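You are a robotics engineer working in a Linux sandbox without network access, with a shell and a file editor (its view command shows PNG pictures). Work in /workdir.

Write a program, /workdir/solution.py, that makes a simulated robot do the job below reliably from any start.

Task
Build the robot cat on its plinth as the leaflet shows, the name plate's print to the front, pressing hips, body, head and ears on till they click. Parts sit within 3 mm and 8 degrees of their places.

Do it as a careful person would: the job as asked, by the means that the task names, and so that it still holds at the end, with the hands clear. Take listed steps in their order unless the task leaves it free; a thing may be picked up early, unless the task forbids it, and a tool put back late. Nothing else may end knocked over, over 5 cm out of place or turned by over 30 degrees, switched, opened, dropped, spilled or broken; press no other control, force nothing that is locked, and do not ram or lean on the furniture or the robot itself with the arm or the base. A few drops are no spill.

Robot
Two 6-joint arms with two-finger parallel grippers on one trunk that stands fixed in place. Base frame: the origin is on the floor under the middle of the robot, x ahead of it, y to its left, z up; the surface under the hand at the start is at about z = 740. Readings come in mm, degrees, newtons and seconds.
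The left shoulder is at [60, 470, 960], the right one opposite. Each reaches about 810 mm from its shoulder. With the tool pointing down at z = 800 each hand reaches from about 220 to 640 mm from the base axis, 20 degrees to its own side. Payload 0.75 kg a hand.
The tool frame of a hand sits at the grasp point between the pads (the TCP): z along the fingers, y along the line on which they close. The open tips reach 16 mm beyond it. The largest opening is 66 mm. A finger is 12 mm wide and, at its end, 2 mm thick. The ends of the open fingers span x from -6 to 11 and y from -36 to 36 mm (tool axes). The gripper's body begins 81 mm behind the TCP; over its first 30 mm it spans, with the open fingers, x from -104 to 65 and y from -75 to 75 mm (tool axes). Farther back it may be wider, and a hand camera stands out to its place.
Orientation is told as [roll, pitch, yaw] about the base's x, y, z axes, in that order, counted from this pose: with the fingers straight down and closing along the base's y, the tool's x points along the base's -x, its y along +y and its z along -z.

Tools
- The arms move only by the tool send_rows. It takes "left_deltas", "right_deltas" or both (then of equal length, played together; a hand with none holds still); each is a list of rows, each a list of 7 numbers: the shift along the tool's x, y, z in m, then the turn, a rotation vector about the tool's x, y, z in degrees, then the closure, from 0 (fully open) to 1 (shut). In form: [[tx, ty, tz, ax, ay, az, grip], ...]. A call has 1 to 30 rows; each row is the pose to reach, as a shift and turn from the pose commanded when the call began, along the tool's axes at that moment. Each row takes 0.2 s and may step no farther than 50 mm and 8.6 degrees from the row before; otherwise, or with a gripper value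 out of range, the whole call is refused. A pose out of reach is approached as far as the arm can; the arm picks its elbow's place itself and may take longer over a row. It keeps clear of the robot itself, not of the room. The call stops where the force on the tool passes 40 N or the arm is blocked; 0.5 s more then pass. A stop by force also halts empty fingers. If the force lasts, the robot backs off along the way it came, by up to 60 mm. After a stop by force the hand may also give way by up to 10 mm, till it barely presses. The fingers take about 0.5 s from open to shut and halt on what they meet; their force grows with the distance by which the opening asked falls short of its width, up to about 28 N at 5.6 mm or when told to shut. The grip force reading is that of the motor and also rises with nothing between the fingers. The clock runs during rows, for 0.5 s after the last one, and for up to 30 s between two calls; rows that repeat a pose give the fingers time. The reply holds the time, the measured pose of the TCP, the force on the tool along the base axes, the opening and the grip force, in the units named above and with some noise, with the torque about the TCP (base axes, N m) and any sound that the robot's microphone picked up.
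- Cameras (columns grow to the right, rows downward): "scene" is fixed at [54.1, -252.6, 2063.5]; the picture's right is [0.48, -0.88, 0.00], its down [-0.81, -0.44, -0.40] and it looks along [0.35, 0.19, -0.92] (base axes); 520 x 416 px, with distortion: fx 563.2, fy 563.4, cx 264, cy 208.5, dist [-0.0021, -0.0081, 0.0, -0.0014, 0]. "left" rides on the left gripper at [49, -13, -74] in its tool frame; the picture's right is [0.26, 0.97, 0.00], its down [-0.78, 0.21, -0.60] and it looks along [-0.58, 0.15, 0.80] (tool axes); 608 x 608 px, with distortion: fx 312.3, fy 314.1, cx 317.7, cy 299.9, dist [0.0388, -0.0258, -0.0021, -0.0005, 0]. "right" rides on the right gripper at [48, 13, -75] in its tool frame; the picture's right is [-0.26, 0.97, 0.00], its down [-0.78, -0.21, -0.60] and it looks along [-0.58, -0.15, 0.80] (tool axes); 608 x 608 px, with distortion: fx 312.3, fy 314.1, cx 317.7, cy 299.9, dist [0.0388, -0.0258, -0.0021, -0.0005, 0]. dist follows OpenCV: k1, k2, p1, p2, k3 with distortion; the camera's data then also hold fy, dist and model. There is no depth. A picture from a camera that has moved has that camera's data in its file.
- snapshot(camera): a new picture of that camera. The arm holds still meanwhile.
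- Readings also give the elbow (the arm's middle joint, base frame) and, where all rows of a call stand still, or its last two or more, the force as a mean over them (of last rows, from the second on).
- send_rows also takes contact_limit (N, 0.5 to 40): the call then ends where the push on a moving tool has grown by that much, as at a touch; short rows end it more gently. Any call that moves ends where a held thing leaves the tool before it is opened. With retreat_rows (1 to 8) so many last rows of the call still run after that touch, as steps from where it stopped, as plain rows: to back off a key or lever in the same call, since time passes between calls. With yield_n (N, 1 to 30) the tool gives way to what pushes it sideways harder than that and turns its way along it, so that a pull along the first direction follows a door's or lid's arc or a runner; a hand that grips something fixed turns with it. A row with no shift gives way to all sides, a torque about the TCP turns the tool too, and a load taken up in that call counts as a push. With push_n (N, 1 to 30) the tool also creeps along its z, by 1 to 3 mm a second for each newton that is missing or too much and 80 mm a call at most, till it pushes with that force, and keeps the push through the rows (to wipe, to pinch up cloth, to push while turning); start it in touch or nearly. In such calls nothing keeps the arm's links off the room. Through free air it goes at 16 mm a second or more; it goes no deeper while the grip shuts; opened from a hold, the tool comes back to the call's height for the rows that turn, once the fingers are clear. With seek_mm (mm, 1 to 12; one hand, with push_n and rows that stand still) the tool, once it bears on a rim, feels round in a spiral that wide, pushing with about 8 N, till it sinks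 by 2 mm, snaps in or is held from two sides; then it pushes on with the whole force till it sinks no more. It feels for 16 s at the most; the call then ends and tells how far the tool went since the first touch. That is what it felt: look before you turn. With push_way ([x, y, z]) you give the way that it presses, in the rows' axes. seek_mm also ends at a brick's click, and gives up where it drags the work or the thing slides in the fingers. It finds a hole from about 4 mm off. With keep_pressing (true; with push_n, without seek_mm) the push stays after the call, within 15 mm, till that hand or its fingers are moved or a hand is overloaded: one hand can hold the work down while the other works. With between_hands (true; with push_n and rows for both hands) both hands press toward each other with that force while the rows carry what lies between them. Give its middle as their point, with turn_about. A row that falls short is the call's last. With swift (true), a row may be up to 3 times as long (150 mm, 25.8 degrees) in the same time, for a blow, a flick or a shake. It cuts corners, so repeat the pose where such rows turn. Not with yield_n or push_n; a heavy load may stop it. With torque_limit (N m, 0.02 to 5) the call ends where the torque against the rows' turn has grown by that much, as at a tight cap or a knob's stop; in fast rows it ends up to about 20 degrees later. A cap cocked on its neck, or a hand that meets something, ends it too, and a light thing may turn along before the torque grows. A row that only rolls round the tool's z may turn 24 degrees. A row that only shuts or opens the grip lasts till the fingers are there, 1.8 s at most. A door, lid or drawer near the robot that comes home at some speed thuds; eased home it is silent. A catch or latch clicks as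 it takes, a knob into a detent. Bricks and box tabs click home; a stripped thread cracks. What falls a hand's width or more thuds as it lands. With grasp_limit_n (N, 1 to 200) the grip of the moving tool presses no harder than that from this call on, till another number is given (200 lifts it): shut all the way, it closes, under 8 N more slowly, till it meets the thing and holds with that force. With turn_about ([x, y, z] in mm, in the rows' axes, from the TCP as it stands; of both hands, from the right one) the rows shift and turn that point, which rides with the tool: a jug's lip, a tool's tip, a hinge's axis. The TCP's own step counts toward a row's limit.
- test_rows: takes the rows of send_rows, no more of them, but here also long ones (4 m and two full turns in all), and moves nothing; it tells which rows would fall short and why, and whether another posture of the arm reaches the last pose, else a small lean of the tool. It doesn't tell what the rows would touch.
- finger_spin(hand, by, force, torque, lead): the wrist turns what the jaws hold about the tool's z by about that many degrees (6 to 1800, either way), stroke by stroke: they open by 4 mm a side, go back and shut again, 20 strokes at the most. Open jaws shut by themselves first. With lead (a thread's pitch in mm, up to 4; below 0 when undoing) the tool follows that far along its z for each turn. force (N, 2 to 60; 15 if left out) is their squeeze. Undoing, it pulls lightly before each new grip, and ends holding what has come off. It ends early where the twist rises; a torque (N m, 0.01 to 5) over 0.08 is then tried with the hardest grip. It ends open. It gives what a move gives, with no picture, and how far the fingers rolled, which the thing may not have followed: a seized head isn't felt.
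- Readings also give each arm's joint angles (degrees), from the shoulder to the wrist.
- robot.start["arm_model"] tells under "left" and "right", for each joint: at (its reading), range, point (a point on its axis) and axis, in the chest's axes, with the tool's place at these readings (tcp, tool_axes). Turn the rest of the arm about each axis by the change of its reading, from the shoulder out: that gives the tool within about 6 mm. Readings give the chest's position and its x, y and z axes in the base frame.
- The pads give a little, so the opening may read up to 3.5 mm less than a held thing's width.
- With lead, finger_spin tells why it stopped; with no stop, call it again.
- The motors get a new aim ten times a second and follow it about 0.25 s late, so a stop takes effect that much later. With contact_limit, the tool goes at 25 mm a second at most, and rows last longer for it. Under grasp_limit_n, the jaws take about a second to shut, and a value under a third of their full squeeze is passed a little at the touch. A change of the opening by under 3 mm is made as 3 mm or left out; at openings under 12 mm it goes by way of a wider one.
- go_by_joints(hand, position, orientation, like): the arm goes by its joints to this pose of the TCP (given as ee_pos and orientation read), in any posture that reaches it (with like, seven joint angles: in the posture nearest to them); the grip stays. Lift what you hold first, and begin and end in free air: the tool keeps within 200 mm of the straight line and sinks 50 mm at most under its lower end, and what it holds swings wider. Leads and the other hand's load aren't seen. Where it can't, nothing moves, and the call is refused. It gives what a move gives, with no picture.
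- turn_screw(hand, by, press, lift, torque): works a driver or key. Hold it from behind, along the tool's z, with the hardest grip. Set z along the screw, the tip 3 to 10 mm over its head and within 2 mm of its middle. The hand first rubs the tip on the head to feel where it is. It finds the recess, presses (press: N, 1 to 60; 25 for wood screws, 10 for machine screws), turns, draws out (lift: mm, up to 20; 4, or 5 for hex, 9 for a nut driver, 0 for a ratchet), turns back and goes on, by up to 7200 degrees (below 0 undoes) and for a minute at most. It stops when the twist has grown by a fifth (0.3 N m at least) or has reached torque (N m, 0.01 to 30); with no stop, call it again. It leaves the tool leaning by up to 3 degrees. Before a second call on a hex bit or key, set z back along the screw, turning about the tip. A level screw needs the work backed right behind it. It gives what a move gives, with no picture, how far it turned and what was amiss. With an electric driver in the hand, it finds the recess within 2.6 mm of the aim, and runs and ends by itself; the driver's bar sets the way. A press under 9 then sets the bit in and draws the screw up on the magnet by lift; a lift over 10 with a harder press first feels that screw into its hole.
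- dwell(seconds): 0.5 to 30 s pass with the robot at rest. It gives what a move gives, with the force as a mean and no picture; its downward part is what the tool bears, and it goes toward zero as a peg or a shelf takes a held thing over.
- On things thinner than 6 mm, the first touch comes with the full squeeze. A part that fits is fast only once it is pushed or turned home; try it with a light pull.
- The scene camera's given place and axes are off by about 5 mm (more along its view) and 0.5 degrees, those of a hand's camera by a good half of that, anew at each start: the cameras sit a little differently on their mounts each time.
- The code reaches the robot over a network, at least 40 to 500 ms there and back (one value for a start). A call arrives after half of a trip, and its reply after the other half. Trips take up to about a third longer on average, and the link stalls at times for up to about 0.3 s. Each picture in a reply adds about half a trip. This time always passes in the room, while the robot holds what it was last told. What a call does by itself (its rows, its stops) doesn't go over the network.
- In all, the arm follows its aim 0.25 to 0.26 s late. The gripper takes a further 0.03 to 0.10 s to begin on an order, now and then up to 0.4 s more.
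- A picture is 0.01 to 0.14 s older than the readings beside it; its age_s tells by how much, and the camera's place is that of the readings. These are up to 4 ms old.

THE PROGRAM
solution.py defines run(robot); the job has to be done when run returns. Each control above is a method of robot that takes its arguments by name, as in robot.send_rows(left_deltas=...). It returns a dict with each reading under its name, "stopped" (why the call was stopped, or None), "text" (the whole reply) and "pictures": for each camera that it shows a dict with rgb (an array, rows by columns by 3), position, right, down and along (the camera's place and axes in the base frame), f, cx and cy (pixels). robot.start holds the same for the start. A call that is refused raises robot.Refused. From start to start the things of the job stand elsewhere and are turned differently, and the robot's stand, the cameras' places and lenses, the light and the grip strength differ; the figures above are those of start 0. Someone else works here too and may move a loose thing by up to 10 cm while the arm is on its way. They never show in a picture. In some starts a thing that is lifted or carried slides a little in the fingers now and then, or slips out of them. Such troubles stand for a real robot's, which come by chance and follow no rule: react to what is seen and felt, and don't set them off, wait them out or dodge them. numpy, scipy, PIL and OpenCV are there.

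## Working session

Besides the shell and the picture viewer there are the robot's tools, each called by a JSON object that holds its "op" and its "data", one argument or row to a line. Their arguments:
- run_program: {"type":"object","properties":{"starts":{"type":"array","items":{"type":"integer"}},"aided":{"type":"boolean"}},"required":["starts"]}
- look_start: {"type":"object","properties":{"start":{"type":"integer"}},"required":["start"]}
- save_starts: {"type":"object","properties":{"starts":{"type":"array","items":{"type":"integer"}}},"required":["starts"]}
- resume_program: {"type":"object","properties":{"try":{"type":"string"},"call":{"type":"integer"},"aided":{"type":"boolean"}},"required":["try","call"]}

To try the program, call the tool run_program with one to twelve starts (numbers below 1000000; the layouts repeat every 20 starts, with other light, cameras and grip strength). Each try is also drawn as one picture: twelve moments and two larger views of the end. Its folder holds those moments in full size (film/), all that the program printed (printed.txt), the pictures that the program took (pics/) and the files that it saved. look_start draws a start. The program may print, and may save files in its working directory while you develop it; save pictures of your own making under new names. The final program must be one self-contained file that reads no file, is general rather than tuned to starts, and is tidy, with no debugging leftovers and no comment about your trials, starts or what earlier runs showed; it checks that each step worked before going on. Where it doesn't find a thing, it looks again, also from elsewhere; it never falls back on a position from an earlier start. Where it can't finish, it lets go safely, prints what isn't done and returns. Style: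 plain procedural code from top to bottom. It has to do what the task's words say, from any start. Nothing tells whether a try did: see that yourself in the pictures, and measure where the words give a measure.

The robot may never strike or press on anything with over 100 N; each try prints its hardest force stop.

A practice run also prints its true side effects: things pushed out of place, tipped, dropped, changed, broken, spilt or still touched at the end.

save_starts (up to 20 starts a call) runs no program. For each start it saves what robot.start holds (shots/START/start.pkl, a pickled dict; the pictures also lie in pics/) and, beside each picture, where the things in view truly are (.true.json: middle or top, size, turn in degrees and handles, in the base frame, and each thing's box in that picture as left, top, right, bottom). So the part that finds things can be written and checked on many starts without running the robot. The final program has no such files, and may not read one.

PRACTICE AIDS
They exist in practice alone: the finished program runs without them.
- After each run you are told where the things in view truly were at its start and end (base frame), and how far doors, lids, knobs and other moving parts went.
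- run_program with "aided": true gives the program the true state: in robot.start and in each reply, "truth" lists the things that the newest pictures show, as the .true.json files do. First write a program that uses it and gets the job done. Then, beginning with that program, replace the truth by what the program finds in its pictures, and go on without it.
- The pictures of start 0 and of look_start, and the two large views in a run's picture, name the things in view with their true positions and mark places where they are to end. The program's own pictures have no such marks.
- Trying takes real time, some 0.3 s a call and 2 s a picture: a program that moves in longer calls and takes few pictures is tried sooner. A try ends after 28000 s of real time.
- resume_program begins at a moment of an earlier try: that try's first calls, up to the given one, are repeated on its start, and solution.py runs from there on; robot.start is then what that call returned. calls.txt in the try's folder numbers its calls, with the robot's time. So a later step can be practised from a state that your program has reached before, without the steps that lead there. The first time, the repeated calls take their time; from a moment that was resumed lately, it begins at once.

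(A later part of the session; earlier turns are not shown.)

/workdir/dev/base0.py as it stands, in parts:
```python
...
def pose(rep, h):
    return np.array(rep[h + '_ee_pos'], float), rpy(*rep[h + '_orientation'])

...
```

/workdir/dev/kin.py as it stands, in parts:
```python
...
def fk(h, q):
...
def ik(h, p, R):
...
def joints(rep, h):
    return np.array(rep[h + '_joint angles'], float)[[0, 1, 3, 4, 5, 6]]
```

```bash
cd /workdir
cat > dev/t.py <<'E'
exec(open('dev/base0.py').read()); exec(open('dev/kin.py').read())
np.set_printoptions(precision=2,suppress=True,linewidth=200)
L=pickle.load(open('runs/005_start0/log.pkl','rb'))
i=[k for k,x in enumerate(L) if x[0]=='scene'][0]
h='right';q0=None
for t,r,c in L[i:]:
    if t in('move','dwell'):
        p,R=pose(r,h); q=ik(h,p,R); qc=ik(h,*c[h])
        if q0 is None: q0=qc; print(q0)
        print(round((qc-q0)[0],2),q-q0,r['time_s'])
ims=[r['pictures'][t.split()[1]]['rgb'][:,:,::-1] for t,r,c in L if t.startswith('finger')]
cv2.imwrite('view/a.png',np.vstack([np.hstack([ims[0],ims[2],ims[4]]),np.hstack([ims[5],ims[7],[r for t,r,c in L if t=='fric'][0]['pictures'][h]['rgb'][:,:,::-1]])]))
E
python3 dev/t.py
```

```text
[40.17 37.7  71.22 -2.27 51.18  6.28]
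0.0 [-0.04 -0.29  0.    0.25  0.67  0.27] 27.8
0.12 [-0.03 -0.01  0.1   0.73  0.45 -0.19] 28.8
0.25 [0.12 0.32 0.09 0.81 0.32 0.18] 29.5
0.38 [0.18 0.72 0.18 0.92 0.82 0.2 ] 30.4
0.5 [0.41 1.   0.49 0.93 0.93 0.43] 31.2
0.62 [0.46 1.48 0.67 1.21 1.04 0.82] 32.1
0.75 [0.66 1.98 0.75 1.23 1.48 0.82] 32.9
0.87 [0.69 2.18 1.17 1.71 1.4  0.88] 33.9
1.0 [0.83 2.6  1.31 1.68 1.74 1.05] 34.6
0.87 [0.8  2.6  1.38 1.59 1.69 0.98] 35.5
0.75 [0.81 2.54 1.25 1.65 1.67 1.04] 36.3
0.62 [0.77 2.56 0.94 1.29 1.6  1.02] 37.3
0.5 [0.56 2.51 0.96 1.43 1.21 0.72] 38.1
0.38 [0.54 2.46 0.57 1.01 1.1  0.46] 39.0
0.25 [0.43 2.53 0.47 0.87 0.74 0.44] 39.7
0.12 [0.28 2.56 0.2  0.68 0.79 0.31] 40.6
0.0 [ 0.15  2.27 -0.1   0.45  0.7  -0.17] 41.4
-0.13 [ 0.07  1.9  -0.24  0.21  0.43 -0.3 ] 42.3
-0.25 [ 0.05  1.74 -0.77 -0.2   0.45 -0.18] 43.1
-0.37 [-0.15  1.17 -0.8  -0.18  0.14 -0.49] 44.0
-0.5 [-0.25  0.86 -1.02 -0.61 -0.2  -0.33] 44.8
-0.63 [-0.48  0.2  -1.25 -0.7  -0.62 -1.15] 45.7
-0.75 [-0.81 -0.08 -1.29 -0.37 -0.83 -1.57] 46.6
-0.88 [-0.79 -0.28 -1.84 -0.72 -0.85 -1.53] 47.5
-1.0 [-0.97 -0.74 -1.96 -0.8  -0.88 -1.66] 48.3
-0.88 [-0.94 -0.76 -2.09 -0.82 -0.82 -1.63] 49.2
-0.75 [-0.86 -0.82 -1.91 -0.85 -0.84 -1.53] 50.1
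-0.63 [-0.82 -0.75 -1.92 -0.77 -0.6  -1.46] 51.1
-0.5 [-0.7  -0.7  -1.89 -0.38 -0.39 -0.96] 51.9
-0.37 [-0.56 -0.79 -1.46 -0.06 -0.46 -0.74] 52.7
-0.25 [-0.33 -0.78 -0.99 -0.18 -0.23 -0.53] 53.5
-0.13 [-0.3  -0.7  -0.93  0.21 -0.1  -0.46] 54.4
0.0 [-0.05 -0.43 -0.48  0.18 -0.   -0.19] 55.2
0.12 [-0.01 -0.04 -0.29  0.57  0.07 -0.  ] 56.1
0.25 [0.1  0.2  0.03 0.43 0.43 0.11] 56.9
0.38 [0.23 0.83 0.04 0.94 0.85 0.14] 57.7
0.5 [0.34 1.2  0.27 0.88 1.06 0.3 ] 58.5
0.5 [0.33 1.25 0.17 0.9  1.21 0.28] 60.2
0.5 [0.33 1.25 0.17 0.9  1.21 0.28] 61.8
0.5 [0.33 1.25 0.17 0.9  1.21 0.28] 63.4
```

View /workdir/view/a.png

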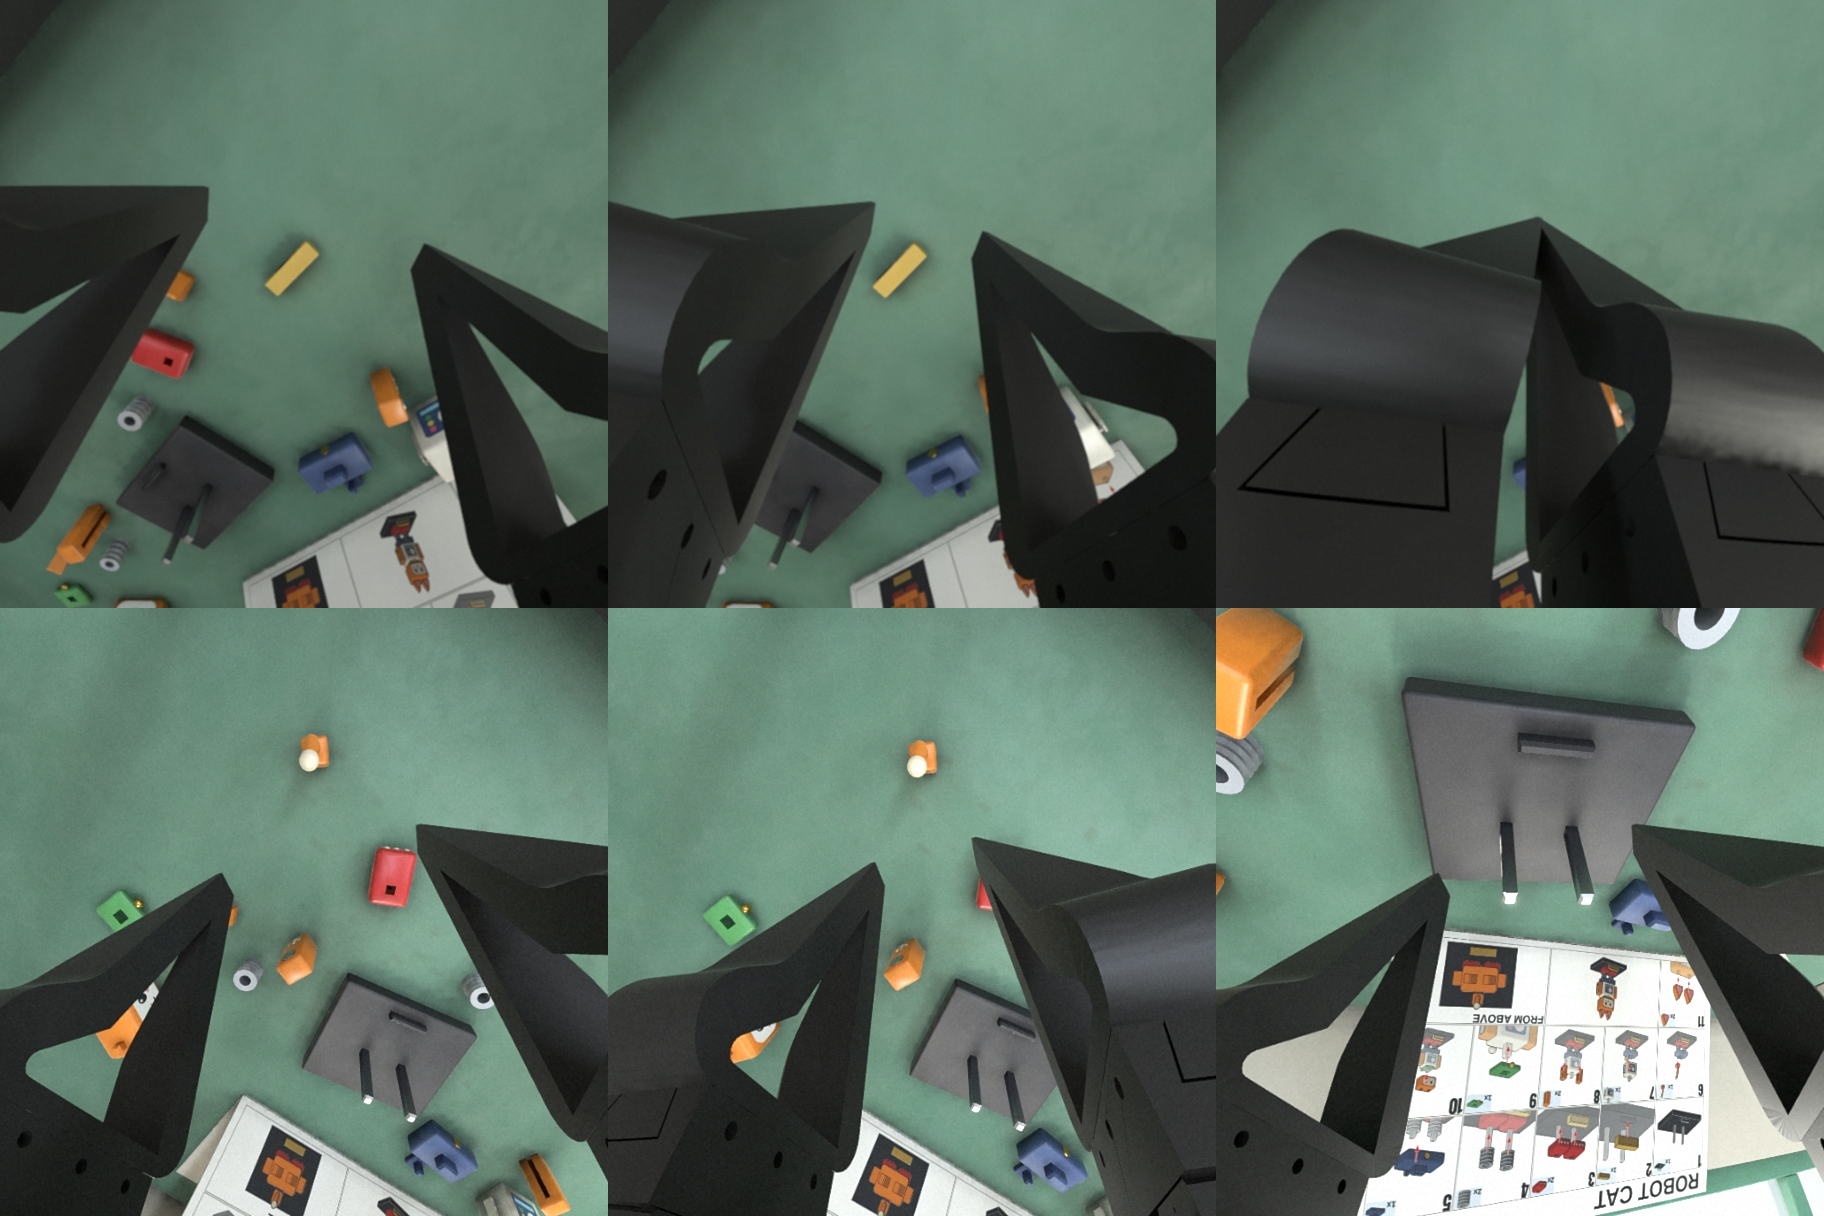

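```bash
cd /workdir; cat > dev/t.py <<'E'
exec(open('dev/base0.py').read()); exec(open('dev/kin.py').read())
np.set_printoptions(precision=2,suppress=True,linewidth=200)
L=pickle.load(open('runs/005_start0/log.pkl','rb'))
i=[k for k,x in enumerate(L) if x[0]=='scene'][0]
h='right';q0=None
E=[];C=[]
for t,r,c in L[i:]:
    if t in('move',):
        p,R=pose(r,h); q=joints(r,h); qc=ik(h,*c[h])
        if q0 is None: q0=qc; print(q0)
        if len(E)<26: print(round((qc-q0)[0],2),q-q0.round(1))
        P=fk(h,q);E.append(np.r_[P[0]-p,Rot.from_matrix(P[1]@R.T).as_rotvec(degrees=True)])
    if t=='fric':
        c=r['pictures'][h];Rc=np.array([c['right'],c['down'],c['along']]).T
        C.append(np.r_[R.T@(c['position']-p),Rot.from_matrix(R.T@Rc).as_rotvec(degrees=True),P[1].T@(c['position']-P[0]),Rot.from_matrix(P[1].T@Rc).as_rotvec(degrees=True)])
print(np.std(E,0),np.mean(E,0));print(np.mean(C,0),np.std(C,0))
for h in ('left','right'):
    C=[]
    for s in range(20):
        d=pickle.load(open(f'shots/{s}/start.pkl','rb'));p,R=pose(d,h);c=d['pictures'][h];Rc=np.array([c['right'],c['down'],c['along']]).T
        C.append(np.r_[R.T@(c['position']-p),Rot.from_matrix(R.T@Rc).as_rotvec(degrees=True),c['f'],c['fy'],c['cx'],c['cy'],c['dist'][0]*100])
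    print(np.mean(C,0),np.std(C,0))
    if h=='left': t=np.mean(C,0)[:3];Rl=Rot.from_rotvec(np.mean(C,0)[3:6],degrees=True).as_matrix()
K=np.array([[c['f'],0,c['cx']],[0,c['fy'],c['cy']],[0,0,1]])
def ray(gap,s,u,v):
    n=cv2.undistortPoints(np.array([[[u,v]]],float),K,c['dist'])[0,0]; r=Rl@np.r_[n,1]; m=np.array([1,s,1])
    return t*m-[0,gap/2,0],r*m/np.linalg.norm(r)
def tri(rs):
    A=sum(np.eye(3)-np.outer(r,r) for o,r in rs); b=sum((np.eye(3)-np.outer(r,r))@o for o,r in rs); return np.linalg.solve(A,b)
for n,o in dict(A=[(66,1,425,243),(33,1,375,232),(0,1,322,217),(66,-1,208,187),(33,-1,267,202)],B=[(66,1,411,270),(33,1,364,259),(66,-1,207,219),(33,-1,262,232)],
  C=[(66,1,490,580),(33,1,418,573),(0,1,320,570),(66,-1,15,538),(33,-1,130,545)],E=[(33,1,505,330),(0,1,378,305)],G=[(0,1,443,455),(33,-1,57,400),(0,-1,288,433)],
  Bul=[(0,1,420,303),(0,-1,325,283),(33,-1,140,240)],Bo=[(0,-1,130,230),(0,1,590,335)],h1=[(66,1,545,596),(33,1,456,598),(33,-1,83,551)],h2=[(66,1,604,570),(33,1,500,570),(33,-1,79,521)],h3=[(33,1,569,537),(33,-1,49,484),(0,1,414,527)]).items():
    print(n,tri([ray(*a) for a in o]))
E
python3 dev/t.py
```

```text
[40.17 37.7  71.22 -2.27 51.18  6.28]
0.0 [-0.1 -0.3  0.   0.3  0.7  0.2]
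0.12 [ 0.   0.   0.   0.7  0.5 -0.2]
0.25 [0.1 0.3 0.  0.9 0.4 0. ]
0.38 [0.2 0.7 0.2 1.  0.8 0.1]
0.5 [0.4 1.1 0.4 1.  1.  0.3]
0.62 [0.4 1.5 0.7 1.3 1.  0.7]
0.75 [0.7 2.  0.7 1.2 1.5 0.8]
0.87 [0.7 2.2 1.1 1.8 1.5 0.8]
1.0 [0.8 2.6 1.4 1.8 1.7 0.9]
0.87 [0.8 2.6 1.4 1.6 1.7 1. ]
0.75 [0.8 2.6 1.2 1.7 1.7 1. ]
0.62 [0.7 2.6 0.9 1.3 1.6 0.9]
0.5 [0.5 2.6 0.9 1.4 1.2 0.7]
0.38 [0.5 2.6 0.4 1.  1.3 0.4]
0.25 [0.4 2.6 0.4 0.9 0.9 0.3]
0.12 [0.3 2.6 0.2 0.7 0.8 0.3]
0.0 [ 0.1  2.3 -0.1  0.5  0.7 -0.3]
-0.13 [ 0.1  1.9 -0.2  0.2  0.4 -0.3]
-0.25 [ 0.   1.7 -0.7 -0.1  0.4 -0.3]
-0.37 [-0.2  1.2 -0.8 -0.2  0.2 -0.4]
-0.5 [-0.3  0.9 -1.1 -0.5 -0.1 -0.5]
-0.63 [-0.5  0.2 -1.3 -0.7 -0.6 -1.2]
-0.75 [-0.8 -0.1 -1.3 -0.3 -0.8 -1.7]
-0.88 [-0.8 -0.2 -2.  -0.6 -0.7 -1.7]
-1.0 [-1.  -0.8 -2.  -0.8 -0.8 -1.7]
-0.88 [-1.  -0.8 -2.1 -0.8 -0.8 -1.7]
[0.26 0.27 0.4  0.05 0.05 0.05] [-0.03  0.04 -0.02 -0.03  0.03  0.05]
[ 48.02  12.24 -74.82 -25.7  -33.39 100.83  48.1   12.27 -74.77 -25.71 -33.45 100.88] [0.25 0.16 0.21 0.07 0.06 0.04 0.32 0.28 0.32 0.08 0.07 0.05]
[ 47.71 -11.73 -75.69 -31.17 -23.98  72.43 312.3  314.1  317.7  299.9    3.88] [0.09 0.17 0.13 0.08 0.07 0.06 0.   0.   0.   0.   0.  ]
[ 48.03  12.22 -74.74 -25.69 -33.36 100.81 312.3  314.1  317.7  299.9    3.88] [0.15 0.19 0.18 0.07 0.05 0.06 0.   0.   0.   0.   0.  ]
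A [12.18  0.6  16.46]
B [ 0.67  1.77 19.51]
C [-19.78   7.96 -59.12]
E [ 28.3    0.65 -46.96]
G [ 22.79   7.96 -60.88]
Bul [ 30.09   6.49 -47.75]
Bo [ 31.51  25.2  -48.73]
h1 [-14.34  12.87 -62.34]
h2 [  1.83  10.09 -62.88]
h3 [ 14.7    8.57 -63.71]
```

```bash
cd /workdir; cat > dev/t.py <<'E'
import pickle,json,numpy as np,cv2
np.set_printoptions(precision=2,suppress=True,linewidth=200)
for s in range(0,20):
    d=pickle.load(open(f'shots/{s}/start.pkl','rb'))
    out=[]
    for h in('left','right'):
        im=d['pictures'][h]['rgb'].astype(float)
        t=np.median(im[110:180,100:500].reshape(-1,3),0)
        g=im[110:180,100:500,1]; n=np.median(np.abs(g-cv2.GaussianBlur(g,(0,0),2)))*1.48
        hsv=cv2.cvtColor(d['pictures'][h]['rgb'],cv2.COLOR_RGB2HSV)
        m=(hsv[...,0]>8)&(hsv[...,0]<19)&(hsv[...,1]>130)
        o=np.median(im[m],0) if m.any() else np.ones(3)
        out+=[t,np.log(t[[0,2]]/t[1]),'or',np.log(o[[0,2]]/o[1]),round(n,1)]
    print(s,*out)
ims=[cv2.resize(cv2.imread(f'shots/{s}/pics/000_right.png'),(304,304),interpolation=cv2.INTER_AREA) for s in range(20)]
cv2.imwrite('view/a.png',np.vstack([np.hstack(ims[i*5:i*5+5]) for i in range(4)]))
E
python3 dev/t.py
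```

```text
0 [ 94. 122. 105.] [-0.26 -0.15] or [ 0.48 -0.63] 0.9 [114. 148. 129.] [-0.26 -0.14] or [ 0.5  -0.71] 2.0
1 [113. 148. 124.] [-0.27 -0.18] or [ 0.45 -0.74] 0.8 [ 87. 108.  88.] [-0.22 -0.2 ] or [ 0.49 -0.8 ] 1.4
2 [135. 171. 161.] [-0.24 -0.06] or [ 0.56 -0.69] 2.5 [103. 138. 125.] [-0.29 -0.1 ] or [ 0.41 -0.75] 1.8
3 [ 88. 115. 103.] [-0.27 -0.11] or [ 0.51 -0.61] 1.0 [ 90. 117. 102.] [-0.26 -0.14] or [ 0.48 -0.81] 2.4
4 [ 79. 104.  91.] [-0.27 -0.13] or [ 0.49 -0.69] 0.7 [ 88. 117. 101.] [-0.28 -0.15] or [ 0.46 -0.78] 1.1
5 [ 97. 126. 108.] [-0.26 -0.15] or [ 0.5  -0.65] 2.5 [109. 141. 120.] [-0.26 -0.16] or [ 0.48 -0.72] 0.8
6 [102. 130. 115.] [-0.24 -0.12] or [ 0.49 -0.71] 1.8 [128. 158. 139.] [-0.21 -0.13] or [ 0.51 -0.81] 2.2
7 [ 82. 110. 102.] [-0.29 -0.08] or [ 0.47 -0.67] 1.7 [107. 133. 116.] [-0.22 -0.14] or [ 0.5  -0.78] 2.2
8 [146. 177. 157.] [-0.19 -0.12] or [ 0.49 -0.66] 1.4 [118. 146. 125.] [-0.21 -0.16] or [ 0.48 -0.76] 1.5
9 [126. 158. 136.] [-0.23 -0.15] or [ 0.52 -0.79] 1.5 [114. 147. 123.] [-0.25 -0.18] or [ 0.48 -0.73] 2.0
10 [114. 146. 130.] [-0.25 -0.12] or [ 0.51 -0.63] 2.0 [ 88. 103.  85.] [-0.16 -0.19] or [ 0.56 -0.85] 1.4
11 [108. 134. 111.] [-0.22 -0.19] or [ 0.51 -0.74] 1.1 [ 97. 128. 107.] [-0.28 -0.18] or [ 0.46 -0.79] 1.0
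12 [117. 149. 129.] [-0.24 -0.14] or [ 0.49 -0.71] 2.3 [123. 159. 138.] [-0.26 -0.14] or [ 0.47 -0.8 ] 1.5
13 [127. 156. 134.] [-0.21 -0.15] or [ 0.52 -0.69] 2.0 [114. 142. 122.] [-0.22 -0.15] or [ 0.49 -0.79] 2.1
14 [112. 145. 131.] [-0.26 -0.1 ] or [ 0.46 -0.64] 2.0 [ 94. 124. 110.] [-0.28 -0.12] or [ 0.48 -0.73] 0.9
15 [100. 131. 123.] [-0.27 -0.06] or [ 0.48 -0.59] 2.0 [109. 147. 136.] [-0.3  -0.08] or [ 0.45 -0.73] 2.1
16 [106. 138. 124.] [-0.26 -0.11] or [ 0.49 -0.66] 0.9 [110. 139. 120.] [-0.23 -0.15] or [ 0.49 -0.78] 1.1
17 [123. 156. 138.] [-0.24 -0.12] or [ 0.48 -0.65] 0.9 [119. 148. 124.] [-0.22 -0.18] or [ 0.49 -0.79] 1.2
18 [ 90. 118. 105.] [-0.27 -0.12] or [ 0.49 -0.69] 2.1 [ 96. 118.  97.] [-0.21 -0.2 ] or [ 0.54 -0.83] 1.1
19 [ 95. 119. 106.] [-0.23 -0.12] or [ 0.52 -0.73] 1.2 [ 91. 122. 112.] [-0.29 -0.09] or [ 0.45 -0.73] 0.9
```

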